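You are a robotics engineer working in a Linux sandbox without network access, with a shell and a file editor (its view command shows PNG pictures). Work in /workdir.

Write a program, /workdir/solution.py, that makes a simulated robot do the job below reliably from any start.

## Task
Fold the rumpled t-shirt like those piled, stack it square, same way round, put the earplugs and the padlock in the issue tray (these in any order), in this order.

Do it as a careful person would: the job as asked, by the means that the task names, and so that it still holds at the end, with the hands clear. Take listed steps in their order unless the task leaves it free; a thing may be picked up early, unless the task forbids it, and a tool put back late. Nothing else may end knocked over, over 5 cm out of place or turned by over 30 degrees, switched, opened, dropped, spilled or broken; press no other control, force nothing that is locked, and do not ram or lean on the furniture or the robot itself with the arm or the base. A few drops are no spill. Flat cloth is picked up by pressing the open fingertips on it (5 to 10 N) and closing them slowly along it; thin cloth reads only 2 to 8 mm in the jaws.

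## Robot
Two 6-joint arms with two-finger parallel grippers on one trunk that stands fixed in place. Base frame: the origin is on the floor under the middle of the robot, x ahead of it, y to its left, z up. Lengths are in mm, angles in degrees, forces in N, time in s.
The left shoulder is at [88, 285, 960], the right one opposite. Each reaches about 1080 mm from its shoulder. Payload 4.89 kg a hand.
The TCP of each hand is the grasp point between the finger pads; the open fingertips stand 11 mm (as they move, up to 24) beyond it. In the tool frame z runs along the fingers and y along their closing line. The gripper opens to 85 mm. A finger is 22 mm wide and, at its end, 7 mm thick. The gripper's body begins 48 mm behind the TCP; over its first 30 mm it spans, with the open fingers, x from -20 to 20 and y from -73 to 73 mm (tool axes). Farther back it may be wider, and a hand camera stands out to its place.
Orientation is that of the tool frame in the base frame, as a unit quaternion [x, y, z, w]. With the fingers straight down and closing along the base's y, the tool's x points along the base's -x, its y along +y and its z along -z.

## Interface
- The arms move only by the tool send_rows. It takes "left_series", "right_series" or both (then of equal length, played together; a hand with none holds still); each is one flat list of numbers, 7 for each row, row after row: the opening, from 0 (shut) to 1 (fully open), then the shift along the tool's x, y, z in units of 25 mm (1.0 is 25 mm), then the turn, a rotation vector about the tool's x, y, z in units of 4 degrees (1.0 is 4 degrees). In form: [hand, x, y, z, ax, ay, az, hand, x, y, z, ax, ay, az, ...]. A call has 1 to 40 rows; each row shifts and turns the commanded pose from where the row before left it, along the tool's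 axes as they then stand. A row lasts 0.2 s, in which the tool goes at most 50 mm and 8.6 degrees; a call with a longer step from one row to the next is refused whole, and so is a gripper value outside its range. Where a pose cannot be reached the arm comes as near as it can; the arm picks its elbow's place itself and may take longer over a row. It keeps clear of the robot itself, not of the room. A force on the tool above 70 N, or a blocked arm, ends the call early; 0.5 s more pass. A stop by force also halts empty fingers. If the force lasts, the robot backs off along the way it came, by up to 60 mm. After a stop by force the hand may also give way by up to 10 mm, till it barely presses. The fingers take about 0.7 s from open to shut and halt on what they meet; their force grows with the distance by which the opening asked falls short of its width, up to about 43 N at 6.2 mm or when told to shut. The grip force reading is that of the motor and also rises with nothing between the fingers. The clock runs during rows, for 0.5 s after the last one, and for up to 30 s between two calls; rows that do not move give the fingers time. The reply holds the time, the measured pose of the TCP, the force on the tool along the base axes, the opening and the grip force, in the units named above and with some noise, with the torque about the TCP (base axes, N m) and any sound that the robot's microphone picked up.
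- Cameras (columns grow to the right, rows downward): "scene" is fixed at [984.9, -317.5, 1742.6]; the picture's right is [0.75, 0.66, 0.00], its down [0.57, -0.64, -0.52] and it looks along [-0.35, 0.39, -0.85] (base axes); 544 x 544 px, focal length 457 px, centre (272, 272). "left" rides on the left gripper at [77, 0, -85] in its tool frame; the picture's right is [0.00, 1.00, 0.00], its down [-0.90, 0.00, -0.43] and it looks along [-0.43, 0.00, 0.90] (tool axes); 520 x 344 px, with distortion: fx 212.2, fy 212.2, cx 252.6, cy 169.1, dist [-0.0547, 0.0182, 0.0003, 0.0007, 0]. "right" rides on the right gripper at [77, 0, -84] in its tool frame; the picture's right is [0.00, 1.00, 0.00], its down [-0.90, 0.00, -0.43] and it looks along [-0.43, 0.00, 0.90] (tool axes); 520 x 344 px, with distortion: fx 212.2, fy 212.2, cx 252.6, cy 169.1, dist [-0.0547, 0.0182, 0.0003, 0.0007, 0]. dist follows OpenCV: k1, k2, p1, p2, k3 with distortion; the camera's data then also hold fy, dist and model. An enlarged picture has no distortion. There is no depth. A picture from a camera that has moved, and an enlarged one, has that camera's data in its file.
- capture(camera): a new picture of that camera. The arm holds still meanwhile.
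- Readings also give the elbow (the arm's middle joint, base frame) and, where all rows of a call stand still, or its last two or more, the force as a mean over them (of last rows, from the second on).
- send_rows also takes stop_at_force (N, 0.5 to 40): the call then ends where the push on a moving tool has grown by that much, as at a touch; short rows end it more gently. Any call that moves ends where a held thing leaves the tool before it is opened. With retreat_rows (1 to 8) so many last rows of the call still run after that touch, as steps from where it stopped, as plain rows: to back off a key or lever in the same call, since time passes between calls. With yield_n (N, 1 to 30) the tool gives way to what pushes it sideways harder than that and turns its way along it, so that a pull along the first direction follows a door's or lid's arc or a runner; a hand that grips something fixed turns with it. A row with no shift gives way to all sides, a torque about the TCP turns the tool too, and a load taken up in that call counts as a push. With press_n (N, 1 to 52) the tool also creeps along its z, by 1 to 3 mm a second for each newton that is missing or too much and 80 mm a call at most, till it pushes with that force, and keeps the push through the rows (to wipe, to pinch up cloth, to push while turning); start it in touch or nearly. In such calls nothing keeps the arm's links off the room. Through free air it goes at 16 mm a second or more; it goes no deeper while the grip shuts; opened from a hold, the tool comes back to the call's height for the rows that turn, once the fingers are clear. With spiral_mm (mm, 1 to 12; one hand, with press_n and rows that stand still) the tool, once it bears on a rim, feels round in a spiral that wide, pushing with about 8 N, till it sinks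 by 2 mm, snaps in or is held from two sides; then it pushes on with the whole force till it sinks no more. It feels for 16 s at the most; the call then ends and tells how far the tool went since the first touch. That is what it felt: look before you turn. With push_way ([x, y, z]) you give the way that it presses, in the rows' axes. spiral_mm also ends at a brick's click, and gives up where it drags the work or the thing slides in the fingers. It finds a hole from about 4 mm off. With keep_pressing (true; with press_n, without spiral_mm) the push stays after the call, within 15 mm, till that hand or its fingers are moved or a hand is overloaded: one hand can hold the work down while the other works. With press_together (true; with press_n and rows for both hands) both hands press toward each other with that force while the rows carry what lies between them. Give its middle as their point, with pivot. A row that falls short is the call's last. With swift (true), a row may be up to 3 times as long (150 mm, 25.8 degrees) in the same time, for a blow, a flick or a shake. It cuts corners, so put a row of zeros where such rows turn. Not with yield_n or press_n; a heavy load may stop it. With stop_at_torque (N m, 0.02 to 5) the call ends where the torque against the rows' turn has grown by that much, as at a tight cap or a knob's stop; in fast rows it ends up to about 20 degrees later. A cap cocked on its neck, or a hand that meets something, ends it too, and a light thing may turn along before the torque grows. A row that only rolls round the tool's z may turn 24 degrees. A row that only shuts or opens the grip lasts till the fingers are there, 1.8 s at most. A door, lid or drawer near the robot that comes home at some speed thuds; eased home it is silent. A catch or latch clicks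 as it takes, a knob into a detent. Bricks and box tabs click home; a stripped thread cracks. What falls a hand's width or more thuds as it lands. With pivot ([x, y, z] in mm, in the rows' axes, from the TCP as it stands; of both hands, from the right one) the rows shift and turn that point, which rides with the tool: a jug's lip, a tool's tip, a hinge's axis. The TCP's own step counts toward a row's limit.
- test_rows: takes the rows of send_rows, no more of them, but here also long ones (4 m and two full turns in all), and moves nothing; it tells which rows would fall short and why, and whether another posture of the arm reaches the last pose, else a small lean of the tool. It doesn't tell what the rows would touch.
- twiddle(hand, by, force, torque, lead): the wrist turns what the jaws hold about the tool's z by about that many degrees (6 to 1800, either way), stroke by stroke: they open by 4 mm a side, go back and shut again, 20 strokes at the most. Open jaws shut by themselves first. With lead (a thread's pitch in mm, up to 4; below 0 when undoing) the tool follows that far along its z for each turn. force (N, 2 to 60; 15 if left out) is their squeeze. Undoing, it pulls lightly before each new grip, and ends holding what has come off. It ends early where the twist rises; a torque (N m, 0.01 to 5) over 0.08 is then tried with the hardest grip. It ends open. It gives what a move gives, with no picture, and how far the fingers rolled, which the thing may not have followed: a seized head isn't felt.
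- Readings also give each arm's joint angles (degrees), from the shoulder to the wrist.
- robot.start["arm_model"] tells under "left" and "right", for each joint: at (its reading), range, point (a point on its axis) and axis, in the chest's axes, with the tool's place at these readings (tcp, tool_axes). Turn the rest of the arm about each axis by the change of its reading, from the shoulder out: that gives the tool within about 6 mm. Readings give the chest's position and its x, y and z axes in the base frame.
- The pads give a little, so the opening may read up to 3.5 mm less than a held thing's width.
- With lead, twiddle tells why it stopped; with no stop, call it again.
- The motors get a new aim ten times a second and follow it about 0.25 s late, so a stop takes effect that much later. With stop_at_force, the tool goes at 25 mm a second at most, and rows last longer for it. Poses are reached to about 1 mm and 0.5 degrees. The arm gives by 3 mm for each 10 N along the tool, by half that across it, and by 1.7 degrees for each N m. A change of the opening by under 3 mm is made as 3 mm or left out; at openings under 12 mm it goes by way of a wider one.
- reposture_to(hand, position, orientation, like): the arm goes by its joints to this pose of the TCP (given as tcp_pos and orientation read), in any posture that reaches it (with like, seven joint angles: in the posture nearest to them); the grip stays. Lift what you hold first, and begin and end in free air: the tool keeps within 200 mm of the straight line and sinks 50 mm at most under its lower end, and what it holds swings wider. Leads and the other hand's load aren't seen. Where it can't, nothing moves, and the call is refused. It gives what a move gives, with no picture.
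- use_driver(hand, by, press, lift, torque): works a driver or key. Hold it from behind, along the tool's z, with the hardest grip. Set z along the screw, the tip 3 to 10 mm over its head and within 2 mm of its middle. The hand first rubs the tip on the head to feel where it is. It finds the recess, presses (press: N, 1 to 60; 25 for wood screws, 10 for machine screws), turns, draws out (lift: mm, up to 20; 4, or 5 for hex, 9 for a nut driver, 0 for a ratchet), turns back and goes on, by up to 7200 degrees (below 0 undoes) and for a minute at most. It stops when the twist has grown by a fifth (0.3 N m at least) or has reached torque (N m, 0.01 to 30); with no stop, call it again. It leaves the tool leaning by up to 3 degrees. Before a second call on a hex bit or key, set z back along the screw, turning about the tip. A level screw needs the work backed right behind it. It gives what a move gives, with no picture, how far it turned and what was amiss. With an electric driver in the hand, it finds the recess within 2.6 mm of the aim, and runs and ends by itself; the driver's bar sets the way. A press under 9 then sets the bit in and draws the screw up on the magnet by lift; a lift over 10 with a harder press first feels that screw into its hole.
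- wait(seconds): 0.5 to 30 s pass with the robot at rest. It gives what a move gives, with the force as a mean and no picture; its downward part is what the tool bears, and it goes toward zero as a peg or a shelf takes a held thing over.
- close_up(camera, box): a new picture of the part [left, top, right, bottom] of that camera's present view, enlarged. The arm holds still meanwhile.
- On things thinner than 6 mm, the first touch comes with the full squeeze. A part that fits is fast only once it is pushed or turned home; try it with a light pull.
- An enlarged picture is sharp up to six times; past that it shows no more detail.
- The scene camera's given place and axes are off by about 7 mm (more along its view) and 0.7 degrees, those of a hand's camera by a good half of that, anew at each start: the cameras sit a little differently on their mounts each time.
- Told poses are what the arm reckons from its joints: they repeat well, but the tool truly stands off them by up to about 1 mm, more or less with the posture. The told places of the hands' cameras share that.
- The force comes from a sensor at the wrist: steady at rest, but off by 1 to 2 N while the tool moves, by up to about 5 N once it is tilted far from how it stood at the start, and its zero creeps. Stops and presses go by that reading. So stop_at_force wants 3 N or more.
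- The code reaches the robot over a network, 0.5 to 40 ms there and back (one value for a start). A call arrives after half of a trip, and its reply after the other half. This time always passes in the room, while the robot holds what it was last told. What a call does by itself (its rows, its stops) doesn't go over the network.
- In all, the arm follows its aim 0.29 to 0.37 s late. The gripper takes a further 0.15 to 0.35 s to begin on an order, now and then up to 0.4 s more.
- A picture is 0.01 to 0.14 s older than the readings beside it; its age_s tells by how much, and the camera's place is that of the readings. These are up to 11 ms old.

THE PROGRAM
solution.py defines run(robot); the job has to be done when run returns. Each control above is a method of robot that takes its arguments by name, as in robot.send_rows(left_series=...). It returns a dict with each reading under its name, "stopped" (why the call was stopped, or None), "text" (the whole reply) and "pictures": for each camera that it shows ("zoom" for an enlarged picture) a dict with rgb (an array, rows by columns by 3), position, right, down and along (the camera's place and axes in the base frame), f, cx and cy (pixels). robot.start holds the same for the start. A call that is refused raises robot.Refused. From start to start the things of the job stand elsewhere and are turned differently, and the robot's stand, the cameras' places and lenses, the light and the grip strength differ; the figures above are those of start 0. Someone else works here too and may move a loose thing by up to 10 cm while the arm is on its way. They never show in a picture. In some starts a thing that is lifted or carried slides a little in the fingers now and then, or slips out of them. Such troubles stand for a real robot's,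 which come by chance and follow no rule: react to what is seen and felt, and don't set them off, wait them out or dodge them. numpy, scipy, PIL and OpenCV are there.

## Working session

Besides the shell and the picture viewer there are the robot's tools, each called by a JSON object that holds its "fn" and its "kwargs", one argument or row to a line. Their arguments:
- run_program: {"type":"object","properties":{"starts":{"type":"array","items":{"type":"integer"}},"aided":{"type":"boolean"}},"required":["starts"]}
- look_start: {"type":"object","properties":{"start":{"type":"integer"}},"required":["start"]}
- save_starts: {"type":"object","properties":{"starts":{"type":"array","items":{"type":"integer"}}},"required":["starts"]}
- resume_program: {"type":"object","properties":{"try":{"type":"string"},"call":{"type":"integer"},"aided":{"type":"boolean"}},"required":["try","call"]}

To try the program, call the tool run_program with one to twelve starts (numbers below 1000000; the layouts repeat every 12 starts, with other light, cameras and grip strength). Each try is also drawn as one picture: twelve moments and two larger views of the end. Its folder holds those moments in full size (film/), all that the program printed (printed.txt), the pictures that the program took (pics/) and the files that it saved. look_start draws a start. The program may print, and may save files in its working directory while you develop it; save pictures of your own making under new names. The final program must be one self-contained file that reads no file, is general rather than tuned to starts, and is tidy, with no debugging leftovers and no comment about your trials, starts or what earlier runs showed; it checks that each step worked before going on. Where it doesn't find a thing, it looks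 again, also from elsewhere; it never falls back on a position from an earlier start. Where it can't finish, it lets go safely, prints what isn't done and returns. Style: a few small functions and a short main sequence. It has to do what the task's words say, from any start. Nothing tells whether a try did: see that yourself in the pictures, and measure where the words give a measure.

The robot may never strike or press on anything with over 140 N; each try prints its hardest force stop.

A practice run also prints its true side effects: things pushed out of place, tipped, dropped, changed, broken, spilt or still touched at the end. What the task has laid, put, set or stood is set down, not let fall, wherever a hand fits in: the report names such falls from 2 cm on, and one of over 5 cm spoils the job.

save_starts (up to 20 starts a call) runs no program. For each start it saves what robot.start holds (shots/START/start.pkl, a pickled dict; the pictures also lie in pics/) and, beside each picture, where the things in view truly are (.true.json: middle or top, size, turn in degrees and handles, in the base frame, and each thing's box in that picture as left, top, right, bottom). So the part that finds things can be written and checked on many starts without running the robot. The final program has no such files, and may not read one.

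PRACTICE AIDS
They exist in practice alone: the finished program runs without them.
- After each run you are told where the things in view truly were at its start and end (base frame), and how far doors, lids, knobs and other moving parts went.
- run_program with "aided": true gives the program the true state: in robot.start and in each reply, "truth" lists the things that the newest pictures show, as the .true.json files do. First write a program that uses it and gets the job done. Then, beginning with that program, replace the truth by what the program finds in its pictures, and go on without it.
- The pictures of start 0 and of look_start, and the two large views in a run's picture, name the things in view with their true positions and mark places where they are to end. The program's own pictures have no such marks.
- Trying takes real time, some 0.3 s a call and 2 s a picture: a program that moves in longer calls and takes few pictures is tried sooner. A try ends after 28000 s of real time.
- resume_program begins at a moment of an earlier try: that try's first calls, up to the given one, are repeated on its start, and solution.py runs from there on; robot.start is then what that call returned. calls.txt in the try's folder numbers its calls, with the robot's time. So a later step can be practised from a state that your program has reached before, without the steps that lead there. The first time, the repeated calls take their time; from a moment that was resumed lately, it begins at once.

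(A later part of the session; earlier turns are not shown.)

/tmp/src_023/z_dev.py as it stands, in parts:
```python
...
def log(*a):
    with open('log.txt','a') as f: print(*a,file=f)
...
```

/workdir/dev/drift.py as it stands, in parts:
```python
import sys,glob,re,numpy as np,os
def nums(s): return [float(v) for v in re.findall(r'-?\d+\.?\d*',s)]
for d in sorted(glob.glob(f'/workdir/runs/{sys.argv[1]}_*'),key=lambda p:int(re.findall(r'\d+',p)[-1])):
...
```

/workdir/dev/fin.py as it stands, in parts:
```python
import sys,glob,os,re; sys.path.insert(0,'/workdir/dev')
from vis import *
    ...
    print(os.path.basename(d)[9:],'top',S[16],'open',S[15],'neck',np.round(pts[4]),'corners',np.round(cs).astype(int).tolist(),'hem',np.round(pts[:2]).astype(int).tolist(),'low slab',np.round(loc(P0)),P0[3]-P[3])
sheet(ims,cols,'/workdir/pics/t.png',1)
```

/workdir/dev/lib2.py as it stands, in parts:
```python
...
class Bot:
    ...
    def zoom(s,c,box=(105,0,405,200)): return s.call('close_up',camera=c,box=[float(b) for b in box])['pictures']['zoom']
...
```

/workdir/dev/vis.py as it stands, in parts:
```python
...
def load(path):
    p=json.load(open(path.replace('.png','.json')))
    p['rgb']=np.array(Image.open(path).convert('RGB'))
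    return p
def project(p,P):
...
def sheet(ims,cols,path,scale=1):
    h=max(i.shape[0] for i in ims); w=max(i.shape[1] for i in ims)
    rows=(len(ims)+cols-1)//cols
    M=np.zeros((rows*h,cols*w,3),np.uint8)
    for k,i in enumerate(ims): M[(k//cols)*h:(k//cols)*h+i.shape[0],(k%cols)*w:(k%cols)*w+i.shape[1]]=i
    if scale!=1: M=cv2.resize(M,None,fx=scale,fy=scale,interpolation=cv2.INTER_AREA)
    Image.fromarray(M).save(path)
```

```bash
cd /workdir && for k in 84 85 86 87 88 89 90 91 92 93 94 95; do echo == $k; sed -n '/== (stack)/,$p' runs/024_start$k/log.txt | grep -E 'staged|turned|shut|again|slid|home pile|end pile|pile \(|push' | cut -c1-170; done
```

```text
== 84
#167 t=275.7 w=1865 pile (centre=([ 934., -523.]), yaw=9.7, length=360.8, width=291.7)
#173 t=289.6 w=1879 pile (centre=([ 914., -224.]), yaw=9.8, length=359.9, width=294.3)
    staged pile [917, -219, 767] -81.0
    staged pile0 [933, -214, 749] -83.0
#178 t=308.0 w=1897 turned | l [645, -214, 774] F[-6, 1, 0] w26.1 g0.4 | r [947, -199, 774] F[7, -1, 0] w25.7 g0.1
#182 t=313.4 w=1906 pile (centre=([ 797., -185.]), yaw=93.5, length=368.5, width=290.4)
    turned pile [793, -181, 769] 4.0
    turned pile0 [794, -165, 749] 1.0
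#186 t=324.7 w=2005 shut | l [676, 48, 774] F[-2, 2, 6] w3.5 g19.5 | r [894, 46, 770] F[-2, -1, 6] w2.0 g19.9
#187 t=330.9 w=2103 slid | l [687, -351, 817] F[0, 2, -1] w3.5 g19.3 | r [917, -348, 821] F[-1, 1, 0] w2.0 g20.0
#192 t=338.0 w=2147 pile (centre=([ 803., -187.]), yaw=95.8, length=392.0, width=346.7)
#198 t=355.9 w=2313 turned | l [867, -103, 773] F[-2, 7, -2] w25.7 g0.0 | r [908, -408, 772] F[1, -6, -2] w25.7 g0.3
#202 t=361.6 w=2337 pile (centre=([ 930., -249.]), yaw=10.3, length=387.8, width=341.8)
#204 t=369.9 w=2345 push touch | l [692, 379, 1254] F[0, 0, 0] w85.0 g0.0 | r [895, -49, 762] F[0, 0, 1] w59.3 g0.2
#206 t=373.8 w=2385 pushed | l [692, 379, 1254] F[0, -1, 0] w85.0 g0.1 | r [923, -205, 768] F[-1, 3, 2] w59.3 g0.5
#210 t=378.6 w=2405 pile (centre=([ 951., -358.]), yaw=9.4, length=390.6, width=341.3)
    home pile [941, -362, 769] -83.0
    home pile0 [962, -349, 749] -80.0
    end pile [941, -362, 769] -83.0
    end pile0 [962, -349, 749] -80.0
== 85
#174 t=284.2 w=1927 pile (centre=([ 945., -583.]), yaw=0.0, length=356.0, width=288.0)
#180 t=298.4 w=1953 pile (centre=([ 967., -234.]), yaw=0.0, length=356.0, width=290.0)
    staged pile [967, -236, 768] -90.0
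    staged pile0 [985, -244, 749] -93.0
#185 t=316.2 w=1982 turned | l [698, -224, 774] F[-6, 0, 1] w26.0 g0.4 | r [998, -208, 774] F[6, 0, 2] w25.7 g0.2
#189 t=322.6 w=1990 pile (centre=([ 854., -189.]), yaw=91.8, length=363.7, width=290.6)
    turned pile [844, -190, 769] 3.0
    turned pile0 [855, -173, 749] -3.0
#193 t=336.9 w=2175 shut | l [740, 36, 771] F[-1, 2, 7] w2.7 g42.7 | r [945, 29, 776] F[-3, 2, 7] w6.5 g15.7
#194 t=343.6 w=2304 slid | l [744, -349, 817] F[1, 0, 0] w2.7 g42.4 | r [963, -353, 822] F[0, 3, 2] w6.0 g14.6
#199 t=350.9 w=2337 pile (centre=([ 869., -192.]), yaw=90.9, length=388.4, width=324.1)
#205 t=369.1 w=2488 turned | l [939, -93, 773] F[-2, 9, 2] w25.2 g0.9 | r [933, -407, 774] F[0, -5, 2] w26.0 g0.8
#209 t=375.2 w=2500 pile (centre=([ 981., -254.]), yaw=-6.3, length=386.7, width=312.4)
#211 t=382.1 w=2505 push touch | l [689, 381, 1249] F[0, 1, 0] w84.8 g0.1 | r [1002, -65, 775] F[-3, 0, 3] w59.2 g0.0
#213 t=387.9 w=2555 pushed | l [689, 381, 1249] F[-1, 0, 0] w84.8 g0.1 | r [968, -356, 779] F[-1, 4, 3] w59.2 g0.2
#217 t=393.3 w=2565 pile (centre=([ 955., -509.]), yaw=-5.5, length=387.2, width=311.8)
    home pile [945, -505, 769] -93.0
    home pile0 [966, -507, 749] -95.0
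    end pile [945, -505, 769] -93.0
    end pile0 [966, -507, 749] -95.0
== 86
#171 t=303.6 w=2051 pile (centre=([ 922., -608.]), yaw=-7.4, length=355.7, width=290.4)
#178 t=318.8 w=2067 pile (centre=([ 918., -222.]), yaw=-7.6, length=356.5, width=292.8)
    staged pile [927, -218, 769] -98.0
    staged pile0 [941, -229, 749] -101.0
#183 t=336.6 w=2086 turned | l [632, -207, 773] F[-4, -1, 2] w25.6 g0.0 | r [936, -198, 774] F[5, -1, 0] w25.3 g0.1
#187 t=342.1 w=2094 pile (centre=([ 780., -175.]), yaw=92.4, length=363.9, width=286.9)
    turned pile [782, -172, 769] 3.0
    turned pile0 [785, -155, 749] -1.0
#191 t=352.4 w=2209 shut | l [677, 52, 775] F[-1, 1, 6] w4.4 g31.3 | r [886, 45, 773] F[-2, -1, 6] w2.9 g30.8
#192 t=358.7 w=2307 slid | l [672, -337, 820] F[0, 0, 2] w4.0 g30.7 | r [892, -337, 822] F[-1, 1, 0] w2.9 g30.7
#197 t=365.9 w=2343 pile (centre=([ 784., -177.]), yaw=94.3, length=391.3, width=326.2)
#203 t=384.2 w=2486 turned | l [951, -97, 779] F[-5, 7, 10] w24.3 g1.0 | r [902, -400, 773] F[-1, -5, -1] w25.3 g0.5
#207 t=390.2 w=2501 pile (centre=([ 972., -244.]), yaw=-9.4, length=392.6, width=316.9)
#209 t=397.1 w=2506 push touch | l [690, 375, 1251] F[0, 0, 1] w85.1 g0.0 | r [1002, -53, 776] F[-2, -1, 0] w58.3 g0.1
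#211 t=402.9 w=2564 pushed | l [690, 375, 1251] F[1, 0, 1] w85.1 g0.0 | r [958, -337, 780] F[-1, 2, 0] w58.7 g0.8
#215 t=408.5 w=2585 pile (centre=([ 943., -481.]), yaw=-6.7, length=390.6, width=316.8)
    home pile [932, -492, 769] -96.0
    home pile0 [947, -490, 749] -97.0
    end pile [932, -492, 769] -96.0
    end pile0 [947, -490, 749] -97.0
== 87
#172 t=277.9 w=1753 pile (centre=([ 921., -571.]), yaw=5.7, length=360.2, width=290.7)
#178 t=292.8 w=1777 pile (centre=([ 867., -235.]), yaw=5.6, length=360.4, width=293.3)
    staged pile [872, -231, 768] -85.0
    staged pile0 [889, -233, 749] -88.0
#183 t=310.8 w=1794 turned | l [586, -219, 773] F[-4, 1, 1] w25.5 g0.2 | r [890, -214, 774] F[4, 0, 0] w25.2 g0.0
#187 t=316.4 w=1802 pile (centre=([ 737., -189.]), yaw=92.3, length=366.6, width=288.0)
    turned pile [736, -187, 769] 3.0
    turned pile0 [738, -168, 749] -1.0
#191 t=328.7 w=1926 shut | l [622, 40, 773] F[-1, -1, 6] w3.1 g38.5 | r [852, 35, 771] F[-1, 0, 6] w2.4 g39.0
#192 t=335.0 w=2010 slid | l [618, -351, 818] F[0, 0, 2] w3.1 g38.9 | r [858, -352, 821] F[-1, 1, 1] w2.4 g38.4
#197 t=342.4 w=2041 pile (centre=([ 734., -186.]), yaw=91.6, length=400.0, width=324.9)
#203 t=361.1 w=2198 turned | l [874, -99, 772] F[-1, 7, -1] w25.5 g0.1 | r [889, -405, 774] F[0, -6, -1] w25.2 g0.1
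#207 t=367.0 w=2218 pile (centre=([ 929., -243.]), yaw=4.3, length=400.4, width=319.3)
#209 t=374.9 w=2226 push touch | l [692, 381, 1252] F[-1, 0, 1] w85.0 g0.2 | r [912, -49, 764] F[0, 0, 2] w58.8 g0.2
#211 t=379.3 w=2284 pushed | l [692, 381, 1252] F[-1, 0, 1] w85.0 g0.1 | r [926, -237, 771] F[0, 3, 2] w59.1 g0.6
#215 t=384.7 w=2315 pile (centre=([ 944., -384.]), yaw=5.1, length=401.6, width=318.1)
    home pile [928, -393, 769] -86.0
    home pile0 [951, -379, 749] -83.0
    end pile [928, -393, 769] -86.0
    end pile0 [951, -379, 749] -83.0
== 88
#170 t=298.0 w=2139 pile (centre=([ 893., -615.]), yaw=12.4, length=354.8, width=287.6)
#176 t=312.5 w=2159 pile (centre=([ 872., -215.]), yaw=11.6, length=354.6, width=288.0)
    staged pile [875, -218, 768] -78.0
    staged pile0 [891, -216, 749] -81.0
#181 t=330.1 w=2188 turned | l [578, -198, 773] F[-5, 0, 1] w26.1 g0.3 | r [883, -200, 774] F[5, -1, 0] w25.4 g0.1
#185 t=335.6 w=2197 pile (centre=([ 732., -165.]), yaw=90.0, length=360.0, width=282.0)
    turned pile [729, -170, 769] 1.0
    turned pile0 [733, -151, 749] -2.0
#189 t=348.9 w=2348 shut | l [614, 59, 776] F[-1, 2, 7] w2.3 g5.2 | r [848, 50, 774] F[-1, 0, 7] w2.3 g32.7
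#190 t=356.5 w=2458 again | l [614, 59, 779] F[0, 1, 3] w2.3 g5.6 | r [848, 50, 774] F[-2, 0, 7] w2.3 g32.7
#191 t=362.6 w=2531 slid | l [606, -320, 818] F[-1, 1, 2] w2.3 g5.6 | r [846, -331, 825] F[0, 1, 0] w2.3 g32.8
#196 t=369.6 w=2561 pile (centre=([ 745., -164.]), yaw=90.0, length=366.0, width=344.0)
#202 t=387.8 w=2658 turned | l [782, -108, 773] F[0, 2, 0] w26.1 g0.2 | r [844, -414, 774] F[1, 0, 0] w25.7 g0.0
#206 t=392.8 w=2669 pile (centre=([ 848., -246.]), yaw=12.8, length=376.6, width=339.3)
#208 t=400.2 w=2673 push touch | l [690, 380, 1256] F[1, 0, 0] w85.0 g0.0 | r [803, -49, 760] F[-1, 0, 2] w59.3 g0.1
#210 t=406.4 w=2716 pushed | l [690, 380, 1256] F[0, 0, 0] w85.0 g0.0 | r [871, -354, 763] F[-2, 4, 2] w59.3 g0.6
#214 t=411.4 w=2724 pile (centre=([ 903., -508.]), yaw=9.4, length=379.7, width=338.6)
    home pile [895, -506, 769] -76.0
    home pile0 [910, -501, 749] -78.0
    end pile [895, -506, 769] -76.0
    end pile0 [910, -501, 749] -78.0
== 89
#170 t=291.6 w=1805 pile (centre=([ 857., -451.]), yaw=-1.5, length=356.2, width=290.5)
#176 t=304.6 w=1818 pile (centre=([ 868., -230.]), yaw=-0.9, length=356.3, width=290.2)
    staged pile [872, -231, 768] -92.0
    staged pile0 [889, -242, 749] -95.0
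#181 t=323.1 w=1836 turned | l [579, -211, 772] F[-3, 1, -2] w25.9 g0.0 | r [882, -210, 774] F[5, -1, -1] w25.2 g0.0
#185 t=328.6 w=1841 pile (centre=([ 732., -181.]), yaw=90.8, length=361.6, width=285.9)
    turned pile [729, -182, 769] 1.0
    turned pile0 [733, -166, 749] -2.0
#189 t=338.9 w=1935 shut | l [620, 49, 777] F[0, 1, 7] w6.6 g19.0 | r [848, 36, 773] F[-1, -2, 6] w2.8 g33.0
#190 t=345.1 w=2021 slid | l [611, -337, 818] F[3, 4, 4] w6.3 g17.5 | r [847, -345, 822] F[0, 0, -1] w2.8 g33.2
#195 t=352.4 w=2063 pile (centre=([ 727., -182.]), yaw=92.3, length=390.2, width=322.5)
#201 t=370.6 w=2283 turned | l [844, -94, 775] F[-1, 5, -2] w25.5 g0.1 | r [828, -404, 773] F[1, -6, -2] w25.9 g0.2
#205 t=375.8 w=2307 pile (centre=([ 874., -239.]), yaw=-1.3, length=385.5, width=316.0)
#207 t=383.3 w=2312 push touch | l [688, 378, 1254] F[0, 1, -1] w85.0 g0.0 | r [878, -45, 760] F[0, -1, 2] w58.8 g0.7
#209 t=386.2 w=2336 pushed | l [688, 378, 1254] F[0, 0, 0] w85.0 g0.1 | r [876, -135, 766] F[0, 2, 0] w58.8 g0.8
#213 t=390.8 w=2356 pile (centre=([ 867., -280.]), yaw=-4.6, length=387.4, width=316.0)
    home pile [858, -294, 769] -97.0
    home pile0 [886, -289, 749] -90.0
    end pile [858, -294, 769] -97.0
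    end pile0 [886, -289, 749] -90.0
== 90
#164 t=264.1 w=1836 pile (centre=([ 970., -560.]), yaw=-1.6, length=361.7, width=291.7)
#170 t=277.5 w=1856 pile (centre=([ 911., -256.]), yaw=-1.6, length=360.7, width=295.2)
    staged pile [918, -251, 768] -93.0
    staged pile0 [935, -264, 749] -96.0
#175 t=295.1 w=1884 turned | l [634, -244, 774] F[-6, 2, 0] w26.0 g0.6 | r [936, -222, 775] F[7, 0, 0] w25.6 g0.2
#179 t=300.3 w=1890 pile (centre=([ 780., -208.]), yaw=95.2, length=365.3, width=288.8)
    turned pile [781, -204, 769] 6.0
    turned pile0 [780, -189, 749] 2.0
#183 t=310.6 w=1977 shut | l [659, 19, 773] F[0, 2, 6] w3.2 g34.1 | r [880, 22, 773] F[-1, 2, 8] w6.9 g31.0
#184 t=316.9 w=2086 slid | l [676, -376, 816] F[1, 2, -1] w3.2 g33.7 | r [904, -366, 824] F[1, 1, 0] w6.9 g29.5
#189 t=324.0 w=2123 pile (centre=([ 791., -209.]), yaw=95.1, length=408.4, width=336.9)
#195 t=342.2 w=2289 turned | l [950, -94, 772] F[0, 7, -3] w25.6 g0.7 | r [924, -403, 773] F[1, -6, -1] w25.6 g0.0
#199 t=347.2 w=2304 pile (centre=([ 986., -257.]), yaw=-8.4, length=412.3, width=331.1)
#201 t=354.0 w=2310 push touch | l [688, 382, 1252] F[0, 0, 0] w85.3 g0.0 | r [1014, -61, 776] F[0, 1, 1] w59.2 g0.0
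#203 t=358.2 w=2360 pushed | l [688, 382, 1252] F[0, 0, 0] w85.3 g0.0 | r [985, -247, 780] F[0, 4, 4] w59.2 g0.5
#207 t=362.9 w=2383 pile (centre=([ 974., -403.]), yaw=-4.7, length=411.5, width=328.3)
    home pile [968, -397, 769] -93.0
    home pile0 [992, -393, 749] -92.0
    end pile [968, -397, 769] -93.0
    end pile0 [992, -393, 749] -92.0
== 91
#179 t=284.6 w=1971 pile (centre=([ 927., -500.]), yaw=4.0, length=359.8, width=291.1)
#185 t=297.6 w=1989 pile (centre=([ 920., -232.]), yaw=3.2, length=359.4, width=293.1)
    staged pile [918, -233, 768] -86.0
    staged pile0 [935, -237, 749] -89.0
#190 t=315.5 w=2008 turned | l [659, -222, 774] F[-7, 1, 2] w25.9 g0.2 | r [959, -198, 774] F[6, -1, 1] w25.1 g0.1
#194 t=320.9 w=2015 pile (centre=([ 814., -186.]), yaw=93.8, length=367.4, width=293.2)
    turned pile [807, -190, 769] 6.0
    turned pile0 [807, -176, 749] 1.0
#198 t=334.1 w=2173 shut | l [691, 40, 775] F[-2, 0, 7] w3.5 g3.7 | r [895, 46, 775] F[-2, -1, 7] w4.1 g8.5
#199 t=342.0 w=2289 again | l [690, 41, 778] F[0, -1, 2] w2.4 g38.5 | r [894, 46, 778] F[-1, 1, 0] w3.2 g8.7
#200 t=348.3 w=2368 slid | l [710, -352, 819] F[0, 1, 1] w2.4 g39.2 | r [928, -348, 823] F[-1, 1, 0] w3.5 g8.9
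#205 t=355.8 w=2400 pile (centre=([ 827., -189.]), yaw=90.0, length=384.0, width=328.0)
#211 t=374.1 w=2519 turned | l [891, -97, 772] F[-3, 7, 1] w25.9 g1.0 | r [896, -406, 773] F[1, -6, 0] w25.7 g0.0
#215 t=379.2 w=2530 pile (centre=([ 939., -258.]), yaw=-0.9, length=382.8, width=322.5)
#217 t=386.9 w=2534 push touch | l [686, 380, 1250] F[0, -1, 0] w84.8 g0.1 | r [944, -61, 767] F[0, 1, 0] w59.1 g0.1
#219 t=390.5 w=2553 pushed | l [686, 380, 1250] F[0, -1, 0] w84.8 g0.0 | r [941, -191, 772] F[0, 2, -1] w59.1 g0.0
#223 t=394.9 w=2558 pile (centre=([ 936., -356.]), yaw=-1.9, length=383.3, width=321.1)
    home pile [921, -346, 769] -90.0
    home pile0 [939, -344, 749] -92.0
    end pile [921, -346, 769] -90.0
    end pile0 [939, -344, 749] -92.0
== 92
#166 t=276.6 w=1833 pile (centre=([ 895., -538.]), yaw=0.0, length=355.9, width=289.9)
#173 t=290.5 w=1851 pile (centre=([ 870., -265.]), yaw=0.0, length=358.0, width=292.0)
    staged pile [872, -260, 769] -91.0
    staged pile0 [889, -269, 749] -94.0
#178 t=308.5 w=1871 turned | l [594, -251, 772] F[-5, 0, 0] w25.2 g0.2 | r [896, -226, 775] F[4, 0, -1] w26.0 g0.1
#182 t=314.6 w=1878 pile (centre=([ 746., -217.]), yaw=95.4, length=364.6, width=286.4)
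    turned pile [742, -213, 769] 6.0
    turned pile0 [739, -199, 749] 2.0
#186 t=328.3 w=2015 shut | l [624, 10, 776] F[-3, -2, 7] w5.2 g9.3 | r [841, 16, 772] F[-2, 0, 7] w2.0 g43.0
#187 t=331.8 w=2054 again | l [623, 10, 778] F[-1, -2, 0] w3.6 g42.7 | r [841, 16, 772] F[-2, 0, 7] w2.0 g43.1
#188 t=338.1 w=2154 slid | l [643, -384, 816] F[-2, 0, 0] w3.6 g43.3 | r [868, -374, 822] F[0, 2, 1] w2.0 g43.2
#193 t=345.1 w=2190 pile (centre=([ 751., -223.]), yaw=96.9, length=384.2, width=335.0)
#199 t=363.8 w=2379 turned | l [876, -96, 771] F[-2, 6, -3] w25.6 g1.0 | r [863, -404, 773] F[0, -6, 1] w25.2 g0.3
#203 t=369.7 w=2397 pile (centre=([ 909., -252.]), yaw=-0.7, length=378.4, width=330.0)
#205 t=377.5 w=2403 push touch | l [690, 378, 1254] F[0, -1, 0] w85.2 g0.1 | r [910, -52, 764] F[-1, 0, 2] w59.1 g0.1
#207 t=381.6 w=2447 pushed | l [690, 378, 1255] F[0, -2, -1] w85.2 g0.0 | r [909, -228, 771] F[-1, 4, 5] w59.5 g0.8
#211 t=386.8 w=2464 pile (centre=([ 915., -383.]), yaw=1.2, length=381.1, width=327.1)
    home pile [907, -383, 769] -91.0
    home pile0 [928, -374, 749] -88.0
    end pile [907, -383, 769] -91.0
    end pile0 [928, -374, 749] -88.0
== 93
#179 t=323.3 w=2207 pile (centre=([ 979., -566.]), yaw=8.9, length=354.8, width=286.2)
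#185 t=338.1 w=2232 pile (centre=([ 974., -227.]), yaw=8.2, length=354.2, width=288.3)
    staged pile [973, -222, 767] -82.0
    staged pile0 [989, -218, 749] -84.0
#190 t=356.8 w=2250 turned | l [714, -225, 774] F[-5, 1, 0] w25.2 g0.3 | r [1012, -198, 776] F[3, -2, 2] w24.8 g0.1
#194 t=362.3 w=2259 pile (centre=([ 872., -186.]), yaw=91.3, length=364.9, width=292.1)
    turned pile [861, -183, 769] 4.0
    turned pile0 [869, -164, 749] -2.0
#198 t=372.5 w=2369 shut | l [735, 37, 773] F[-2, 1, 5] w4.1 g33.1 | r [951, 39, 776] F[-4, -1, 5] w4.4 g32.8
#199 t=379.0 w=2461 slid | l [752, -345, 817] F[1, 1, 0] w4.1 g32.6 | r [986, -350, 824] F[-2, 1, 1] w4.4 g33.0
#204 t=386.5 w=2499 pile (centre=([ 888., -188.]), yaw=90.0, length=398.0, width=330.0)
#210 t=404.8 w=2678 turned | l [912, -102, 774] F[-1, 6, 0] w26.0 g0.3 | r [952, -409, 771] F[-1, -6, -1] w26.0 g0.2
#214 t=410.8 w=2705 pile (centre=([ 966., -277.]), yaw=15.6, length=400.0, width=332.0)
#216 t=417.7 w=2709 push touch | l [691, 380, 1252] F[0, -1, 1] w85.2 g0.0 | r [912, -84, 763] F[-1, 0, 1] w59.2 g0.6
#218 t=421.4 w=2736 pushed | l [691, 380, 1252] F[0, 0, 1] w85.2 g0.1 | r [954, -229, 768] F[-1, 3, 1] w59.7 g0.2
#222 t=426.5 w=2742 pile (centre=([1002., -407.]), yaw=17.8, length=413.1, width=331.4)
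#224 t=433.5 w=2746 push touch | l [689, 380, 1256] F[0, 1, 0] w85.2 g0.1 | r [1064, -595, 777] F[-2, -2, 2] w59.7 g0.1
#227 t=437.6 w=2749 pile (centre=([1002., -406.]), yaw=18.1, length=413.7, width=331.5)
#229 t=444.6 w=2753 push touch | l [691, 380, 1256] F[0, 0, 0] w85.2 g0.1 | r [1063, -597, 777] F[-2, -2, 1] w59.7 g0.2
#232 t=448.7 w=2756 pile (centre=([1001., -407.]), yaw=17.9, length=412.7, width=330.5)
#234 t=455.9 w=2760 push touch | l [691, 380, 1256] F[0, 0, 1] w85.2 g0.0 | r [1062, -597, 777] F[-2, -2, 1] w59.7 g0.1
#237 t=459.9 w=2763 pile (centre=([1001., -406.]), yaw=17.8, length=413.2, width=331.5)
#239 t=466.9 w=2766 push touch | l [689, 380, 1256] F[0, 0, 1] w85.2 g0.1 | r [1061, -596, 777] F[-2, -1, 1] w58.8 g0.2
#242 t=471.1 w=2770 pile (centre=([1002., -406.]), yaw=18.1, length=413.8, width=330.9)
#244 t=478.1 w=2773 push touch | l [689, 380, 1254] F[0, 0, 1] w85.2 g0.0 | r [1064, -595, 777] F[-2, -1, 1] w58.8 g0.3
    end pile [1019, -369, 769] -72.0
    end pile0 [1035, -367, 749] -75.0
== 94
#170 t=295.0 w=2089 pile (centre=([1058., -466.]), yaw=5.8, length=359.4, width=290.0)
#176 t=309.6 w=2109 pile (centre=([ 972., -252.]), yaw=3.3, length=360.0, width=308.6)
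#182 t=319.7 w=2122 pile (centre=([ 966., -240.]), yaw=4.0, length=358.8, width=309.5)
    staged pile [972, -230, 768] -87.0
    staged pile0 [996, -249, 749] -89.0
#187 t=337.9 w=2160 turned | l [691, -229, 774] F[-6, 2, 0] w25.6 g0.2 | r [990, -214, 774] F[6, -2, 3] w25.3 g0.2
#191 t=344.5 w=2170 pile (centre=([ 838., -191.]), yaw=91.5, length=371.7, width=294.3)
    turned pile [838, -192, 769] 4.0
    turned pile0 [845, -172, 749] -2.0
#195 t=358.2 w=2335 shut | l [717, 34, 773] F[-2, 0, 7] w7.2 g9.0 | r [944, 29, 770] F[0, 0, 6] w3.5 g27.1
#196 t=365.1 w=2441 again | l [717, 34, 774] F[-1, -1, 3] w6.1 g14.6 | r [944, 29, 770] F[0, -1, 7] w3.5 g26.8
#197 t=371.4 w=2518 slid | l [717, -356, 817] F[-2, 1, 1] w5.1 g26.9 | r [960, -358, 824] F[-1, 1, 0] w3.5 g26.8
#202 t=379.7 w=2545 pile (centre=([ 843., -195.]), yaw=93.1, length=403.7, width=336.8)
#208 t=398.5 w=2657 turned | l [937, -99, 772] F[-3, 7, 0] w25.6 g0.1 | r [938, -406, 772] F[2, -6, -1] w25.6 g0.2
#212 t=404.9 w=2674 pile (centre=([ 964., -236.]), yaw=0.5, length=396.6, width=320.8)
#214 t=411.9 w=2684 push touch | l [686, 376, 1255] F[-1, 0, 0] w84.8 g0.1 | r [963, -43, 770] F[1, 0, 2] w58.9 g1.0
#216 t=414.7 w=2700 pushed | l [686, 376, 1255] F[-1, 0, 0] w84.8 g0.1 | r [964, -124, 774] F[1, 3, 0] w58.9 g0.3
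#220 t=420.9 w=2721 pile (centre=([ 966., -266.]), yaw=0.0, length=397.9, width=317.9)
#222 t=428.4 w=2724 push touch | l [691, 380, 1255] F[-1, 0, 0] w84.8 g0.1 | r [733, -265, 760] F[0, 1, 2] w59.5 g0.0
#224 t=432.0 w=2749 pushed | l [691, 380, 1255] F[-1, 0, 0] w84.8 g0.2 | r [868, -265, 764] F[-3, 1, 3] w60.0 g0.2
#228 t=436.0 w=2759 pile (centre=([1068., -272.]), yaw=-1.7, length=395.7, width=320.5)
    home pile [1065, -289, 769] -91.0
    home pile0 [995, -250, 749] -88.0
    end pile [1065, -289, 769] -91.0
    end pile0 [1075, -279, 749] -89.0
== 95
#171 t=301.6 w=2008 pile (centre=([ 915., -623.]), yaw=14.9, length=355.1, width=288.6)
#177 t=317.1 w=2029 pile (centre=([ 868., -241.]), yaw=14.6, length=356.8, width=290.5)
    staged pile [872, -236, 768] -76.0
    staged pile0 [887, -236, 749] -79.0
#182 t=335.0 w=2046 turned | l [583, -225, 772] F[-6, 1, 1] w25.6 g0.1 | r [887, -222, 775] F[6, 0, -2] w25.9 g0.1
#186 t=340.4 w=2052 pile (centre=([ 736., -199.]), yaw=92.4, length=363.0, width=287.6)
    turned pile [733, -194, 769] 2.0
    turned pile0 [737, -176, 749] -2.0
#190 t=354.2 w=2182 shut | l [618, 32, 774] F[-2, 0, 7] w4.9 g31.6 | r [851, 29, 772] F[-1, 2, 7] w7.6 g10.8
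#191 t=357.7 w=2241 again | l [618, 32, 774] F[-2, 0, 7] w4.9 g32.5 | r [850, 29, 775] F[-1, 2, 1] w6.5 g19.9
#192 t=364.1 w=2346 slid | l [619, -361, 816] F[0, 0, 0] w4.9 g31.6 | r [857, -361, 822] F[0, 1, 0] w6.5 g19.9
#197 t=371.4 w=2382 pile (centre=([ 744., -199.]), yaw=92.7, length=399.3, width=319.3)
#203 t=390.0 w=2528 turned | l [792, -113, 773] F[-4, 7, 3] w25.2 g0.9 | r [860, -413, 773] F[1, -5, -2] w25.9 g0.2
#207 t=395.0 w=2539 pile (centre=([ 862., -261.]), yaw=12.2, length=392.6, width=318.4)
#209 t=402.0 w=2543 push touch | l [692, 379, 1254] F[0, 0, -1] w85.1 g0.1 | r [821, -73, 760] F[0, 2, 1] w59.6 g0.1
#211 t=408.0 w=2596 pushed | l [692, 379, 1254] F[0, 0, 0] w85.1 g0.1 | r [883, -360, 762] F[-2, 3, -1] w59.6 g0.0
#215 t=412.2 w=2606 pile (centre=([ 907., -521.]), yaw=6.3, length=391.6, width=315.6)
    home pile [904, -515, 769] -85.0
    home pile0 [926, -506, 749] -79.0
    end pile [904, -515, 769] -85.0
    end pile0 [926, -506, 749] -79.0
```

```bash
cd /workdir && cat dev/vis.py; ls shots | head -30; python3 -c "
import json
for s in (0,3):
    d=json.load(open(f'shots/{s}/pics/000_scene.true.json'))
    for t in (d if isinstance(d,list) else d.get('things',d)):
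        print(t)
" | cut -c1-700; ls runs/024_start87/pics | head -80 | tr '\n' ' '
```

```text
import numpy as np, cv2, json, pickle
from PIL import Image
def load(path):
    p=json.load(open(path.replace('.png','.json')))
    p['rgb']=np.array(Image.open(path).convert('RGB'))
    return p
def project(p,P):
    P=np.asarray(P,float)-np.asarray(p['position'])
    z=P@np.asarray(p['along']); z=np.where(z>1,z,np.nan)
    x=P@np.asarray(p['right'])/z; y=P@np.asarray(p['down'])/z
    if p.get('dist') is not None:
        k1,k2,p1,p2,k3=p['dist']; r2=x*x+y*y
        r2=np.where(r2<3.5,r2,np.nan)
        k=1+k1*r2+k2*r2*r2+k3*r2**3
        x,y=x*k+2*p1*x*y+p2*(r2+2*x*x), y*k+p1*(r2+2*y*y)+2*p2*x*y
    return np.stack([p['cx']+p['f']*x,p['cy']+p.get('fy',p['f'])*y],-1)
def ortho(p,z=740,x0=300,x1=1600,y0=-1000,y1=1000,s=2.0):
    # picture: up = +x, left = +y
    xs=np.arange(x1,x0,-s); ys=np.arange(y1,y0,-s)
    X,Y=np.meshgrid(xs,ys,indexing='ij')
    uv=np.nan_to_num(project(p,np.stack([X,Y,np.full_like(X,z)],-1)),nan=-9).astype(np.float32)
    return cv2.remap(p['rgb'],uv[...,0]-.5,uv[...,1]-.5,cv2.INTER_CUBIC)
def grid(im,x0=300,x1=1600,y0=-1000,y1=1000,s=2.0,step=100):
    im=np.ascontiguousarray(im)
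    for x in range(int(np.ceil(x0/step))*step,int(x1),step):
        r=int((x1-x)/s); 
        cv2.putText(im,str(x),(0,r+4),0,.35,(255,255,0),1)
        for y in range(int(np.ceil(y0/step))*step,int(y1),step):
            cv2.drawMarker(im,(int((y1-y)/s),r),(255,255,255),cv2.MARKER_CROSS,5,1)
    for y in range(int(np.ceil(y0/step))*step,int(y1),step):
        cv2.putText(im,str(y),(int((y1-y)/s)-12,10),0,.35,(255,255,0),1)
    return im
def sheet(ims,cols,path,scale=1):
    h=max(i.shape[0] for i in ims); w=max(i.shape[1] for i in ims)
    rows=(len(ims)+cols-1)//cols
    M=np.zeros((rows*h,cols*w,3),np.uint8)
    for k,i in enumerate(ims): M[(k//cols)*h:(k//cols)*h+i.shape[0],(k%cols)*w:(k%cols)*w+i.shape[1]]=i
    if scale!=1: M=cv2.resize(M,None,fx=scale,fy=scale,interpolation=cv2.INTER_AREA)
    Image.fromarray(M).save(path)
0
1
10
11
2
3
4
5
6
7
8
9
{'name': 'rumpled orange t-shirt', 'centre': [859.0, 139.0, 759.0], 'corners': [[944.0, 380.0, 748.0], [797.0, 382.0, 749.0], [842.0, -127.0, 754.0], [895.0, -108.0, 762.0]], 'top_z': 804.0, 'own_corners': [[758.0, 264.0, 743.0], [861.0, 79.0, 755.0], [821.0, 199.0, 741.0], [827.0, 369.0, 741.0]], 'lies_open': 0.26, 'neck': [894.0, 227.0, 742.0], 'box': [279, 263, 442, 438]}
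{'name': 'earplugs', 'centre': [666.0, -253.0, 751.0], 'size': [60.0, 40.0, 22.0], 'yaw': -71.0, 'tilt': 0, 'foot_top_z': [740.0, 762.0], 'box': [164, 398, 194, 433]}
{'name': 'issue tray', 'top': [812.0, 546.0, 744.0], 'size': [144.0, 194.0], 'yaw': -70.0}
{'name': 'padlock', 'centre': [685.0, -85.0, 750.0], 'size': [40.0, 74.0, 20.0], 'yaw': 17.0, 'tilt': 0, 'foot_top_z': [740.0, 760.0], 'box': [224, 351, 249, 383]}
{'name': 'issue tray', 'centre': [812.0, 546.0, 757.0], 'size': [150.0, 200.0, 35.0], 'yaw': -70.0, 'tilt': 0, 'foot_top_z': [740.0, 775.0], 'box': [388, 193, 474, 260]}
{'name': 'rumpled orange t-shirt', 'centre': [771.0, 103.0, 759.0], 'corners': [[748.0, 352.0, 749.0], [712.0, -158.0, 754.0], [768.0, -147.0, 762.0], [892.0, 328.0, 748.0]], 'top_z': 804.0, 'own_corners': [[691.0, 241.0, 743.0], [764.0, 43.0, 755.0], [743.0, 168.0, 741.0], [776.0, 335.0, 741.0]], 'lies_open': 0.26, 'neck': [819.0, 184.0, 742.0], 'box': [151, 223, 302, 391]}
{'name': 'earplugs', 'centre': [630.0, -181.0, 751.0], 'size': [60.0, 40.0, 22.0], 'yaw': -77.0, 'tilt': 0, 'foot_top_z': [740.0, 762.0], 'box': [170, 194, 197, 216]}
{'name': 'issue tray', 'top': [852.0, 445.0, 744.0], 'size': [144.0, 194.0], 'yaw': -107.0}
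{'name': 'padlock', 'centre': [636.0, -393.0, 750.0], 'size': [40.0, 74.0, 20.0], 'yaw': -179.0, 'tilt': 0, 'foot_top_z': [740.0, 760.0], 'box': [125, 165, 148, 183]}
{'name': 'folded orange t-shirt', 'centre': [925.0, -392.0, 769.0], 'size': [286.0, 372.0, 20.0], 'yaw': -86.0, 'tilt': 0, 'foot_top_z': [760.0, 779.0], 'box': [0, 164, 128, 281]}
{'name': 'folded orange t-shirt', 'centre': [941.0, -395.0, 749.0], 'size': [286.0, 372.0, 20.0], 'yaw': -89.0, 'tilt': 0, 'foot_top_z': [736.0, 762.0], 'box': [0, 212, 127, 286]}
000_left.json 000_left.png 000_right.json 000_right.png 000_scene.json 000_scene.png 002_left.json 002_left.png 003_right.json 003_right.png 005_left.json 005_left.png 006_right.json 006_right.png 009_left.json 009_left.png 010_right.json 010_right.png 012_left.json 012_left.png 013_right.json 013_right.png 015_left.json 015_left.png 016_right.json 016_right.png 018_left.json 018_left.png 019_right.json 019_right.png 022_left.json 022_left.png 023_right.json 023_right.png 025_right.json 025_right.png 027_right.json 027_right.png 039_left.json 039_left.png 040_right.json 040_right.png 042_left.json 042_left.png 043_right.json 043_right.png 046_right.json 046_right.png 048_right.json 048_right.png 060_left.json 060_left.png 061_right.json 061_right.png 071_left.json 071_left.png 072_right.json 072_right.png 075_left.json 075_left.png 076_right.json 076_right.png 083_left.json 083_left.png 084_right.json 084_right.png 090_left.json 090_left.png 091_right.json 091_right.png 094_left.json 094_left.png 095_right.json 095_right.png 103_right.json 103_right.png 114_scene.json 114_scene.png 121_left.json 121_left.png 
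```

```bash
cd /workdir && cat > /tmp/pl.py <<'E'
import sys,glob,os,re; sys.path.insert(0,'/workdir/dev')
from vis import *
nums=lambda t:[float(v) for v in re.findall(r'-?\d+\.?\d*',t)]
ims=[]; s=.9
for k in (84,85,87,88,91,93,94,95):
    d=f'/workdir/runs/024_start{k}'; L=open(d+'/log.txt').read().split('\n')
    i=next(j for j,l in enumerate(L) if 'turned pile [' in l); n=int(nums(L[i-1])[0])
    P=nums(L[i].split('pile')[1]); P0=nums(L[i+1].split('pile0')[1])
    f=min(glob.glob(d+'/pics/*right.png'),key=lambda f:abs(int(os.path.basename(f).split('_')[0])-n)); p=load(f)
    c=np.array(P[:2]); a=np.radians(P[3]+90); u=np.array([np.cos(a),np.sin(a)]); v=np.array([u[1],-u[0]])
    A,B=np.meshgrid(np.arange(260,-220,-s),np.arange(-200,200,s),indexing='ij'); W=c+A[...,None]*u+B[...,None]*v
    uv=np.nan_to_num(project(p,np.dstack([W,np.full_like(A,775)])),nan=-9).astype(np.float32)
    im=np.ascontiguousarray(cv2.remap(p['rgb'],uv[...,0]-.5,uv[...,1]-.5,cv2.INTER_CUBIC))
    px=lambda al,ac:(int((ac+200)/s),int((260-al)/s))
    cv2.rectangle(im,px(186,-143),px(-186,143),(255,255,255),1); cv2.putText(im,str(k),(10,20),0,.6,(255,255,255),2); ims.append(im)
sheet(ims,4,'/workdir/pics/t.png',1)
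E
python3 /tmp/pl.py
```

```text
(no output)
```

View /workdir/pics/t.png

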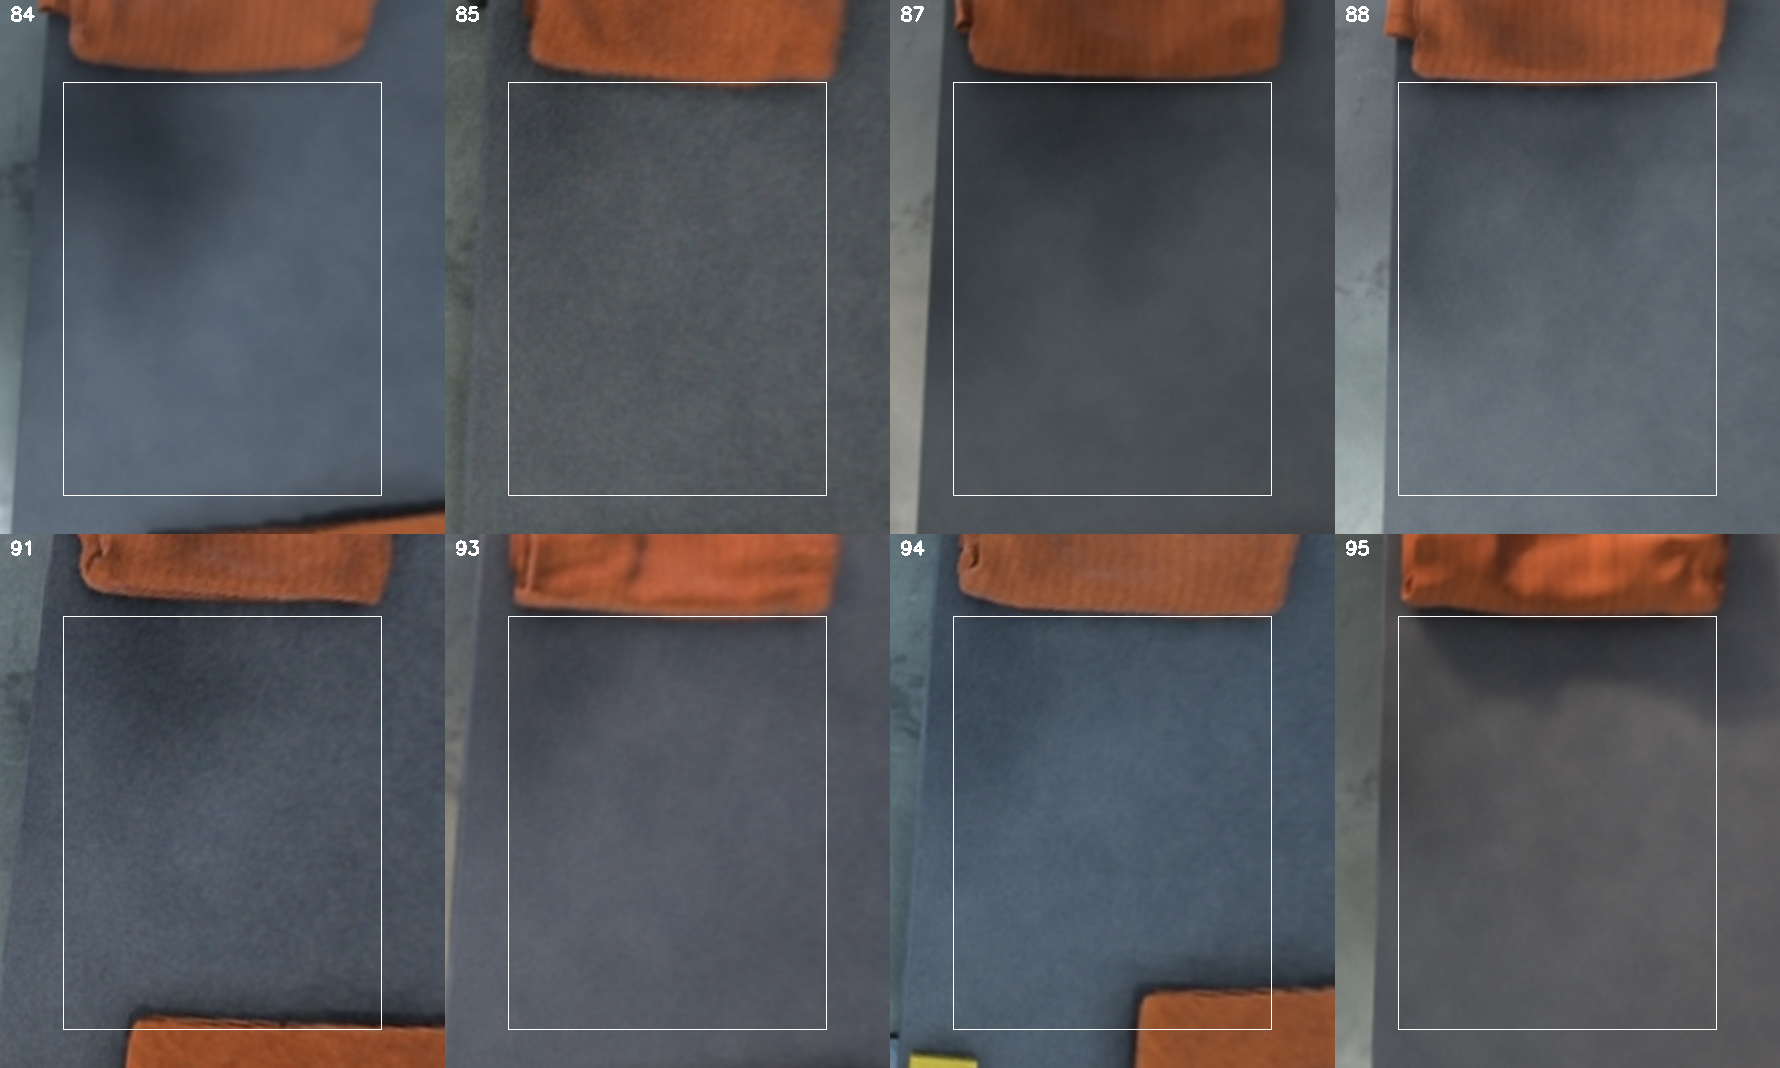

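```bash
cd /workdir && python3 - <<'E'
s=open('/tmp/pl.py').read()
s=s.replace("f=min(glob.glob(d+'/pics/*right.png'),key=lambda f:abs(int(os.path.basename(f).split('_')[0])-n));",
"N=lambda f:int(os.path.basename(f).split('_')[0]); z=sorted(map(N,glob.glob(d+'/pics/*zoom.png')))[1]; f=sorted([f for f in glob.glob(d+'/pics/*right.png') if N(f)<z],key=N)[-2];")
open('/tmp/pl.py','w').write(s)
E
python3 /tmp/pl.py
```

```text
(no output)
```

View /workdir/pics/t.png

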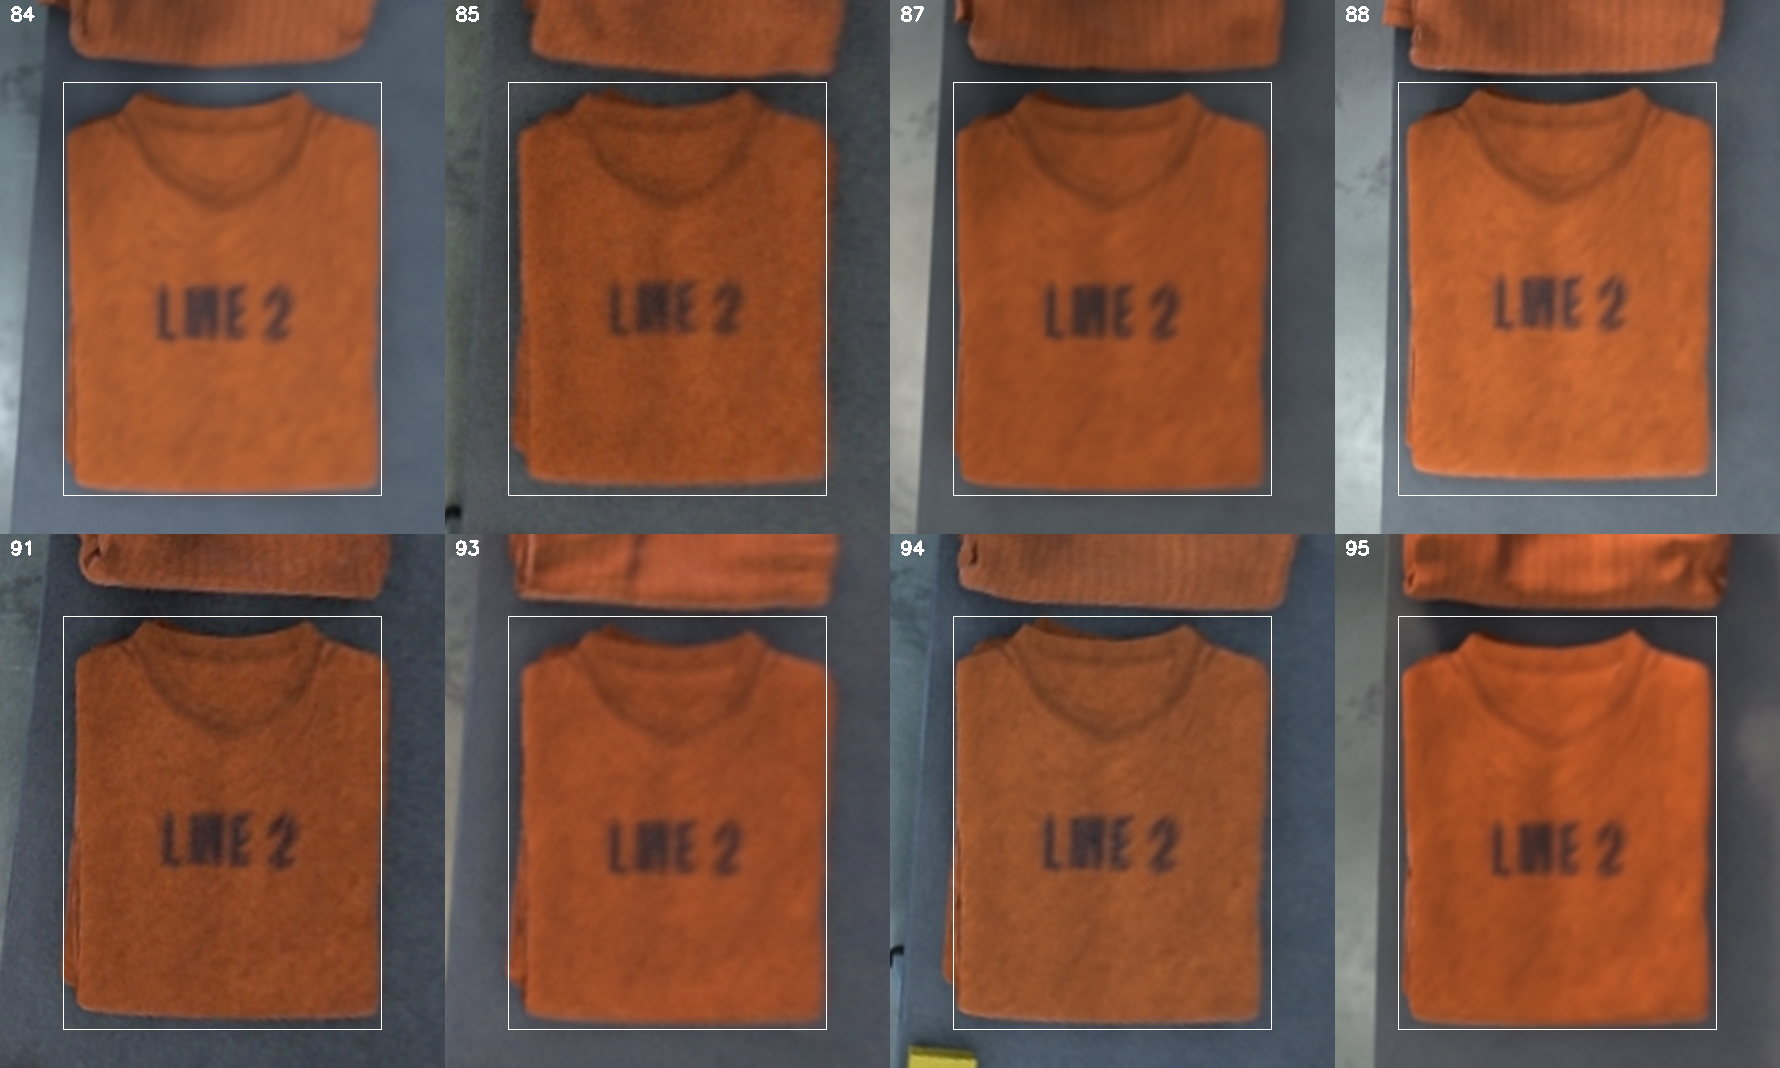

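```bash
cd /workdir && cat dev/st.py; python3 dev/st.py 024 spread 4 2
```

```text
import sys,glob,os,re; sys.path.insert(0,'/workdir/dev')
from vis import *
# usage: st.py run stages cols scale [starts] [x0,x1,y0,y1] : top view at the look that precedes the k-th scene picture; stage = name in the log
run=sys.argv[1]; stages=sys.argv[2].split(','); cols=int(sys.argv[3]); s=float(sys.argv[4])
only=[int(i) for i in sys.argv[5].split(',')] if len(sys.argv)>5 and sys.argv[5]!='-' else None
a=(*([int(v) for v in sys.argv[6].split(',')] if len(sys.argv)>6 else (540,1140,-420,520)),s)
Z={'stacked':790,'home':790,'packet':755,'fold2':750}
ims=[]
for d in sorted(glob.glob(f'/workdir/runs/{run}_*'),key=lambda p:int(re.findall(r'\d+',p)[-1])):
    if only and int(re.findall(r'\d+',d)[-1]) not in only: continue
    fs=sorted(glob.glob(d+'/pics/*.png'),key=lambda f:int(os.path.basename(f).split('_')[0]))
    prs=[(f,g) for f,g in zip(fs,fs[1:]) if f.endswith('left.png') and g.endswith('right.png') and not os.path.basename(f).startswith('000')]
    L=open(d+'/log.txt').read().split('\n'); row=[]
    for st in stages:
        name,_,nth=st.partition(':')
        hits=[i for i,l in enumerate(L) if l.strip().startswith(name+' own')]
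        if len(hits)<=int(nth or 0): row.append(np.zeros((10,10,3),np.uint8)); continue
        n=next((int(l[1:].split()[0]) for l in L[hits[int(nth or 0)]:] if l.startswith('#')),9999)
        k=sum(1 for l in open(d+'/calls.txt') if l.split()[0].isdigit() and int(l.split()[0])<n and ('capture' in l or 'close_up' in l))
        taken=[f for f in fs if not os.path.basename(f).startswith('000')][:k]
        f,g=[p for p in prs if p[1] in taken][-1]
        P,Q=load(f),load(g); z=Z.get(name,744)
        A,B=ortho(P,z,*a),ortho(Q,z,*a)
        c=max(0,int((a[3]-(P['position'][1]+Q['position'][1])/2)/s)); A[:,c:]=B[:,c:]
        im=grid(A,*a); cv2.putText(im,os.path.basename(d)[9:]+' '+name,(30,30),0,.6,(255,255,255),2); row.append(im)
    if any(len(r)>10 for r in row): ims+=row
sheet(ims,cols,'/workdir/pics/t.png',1)
```

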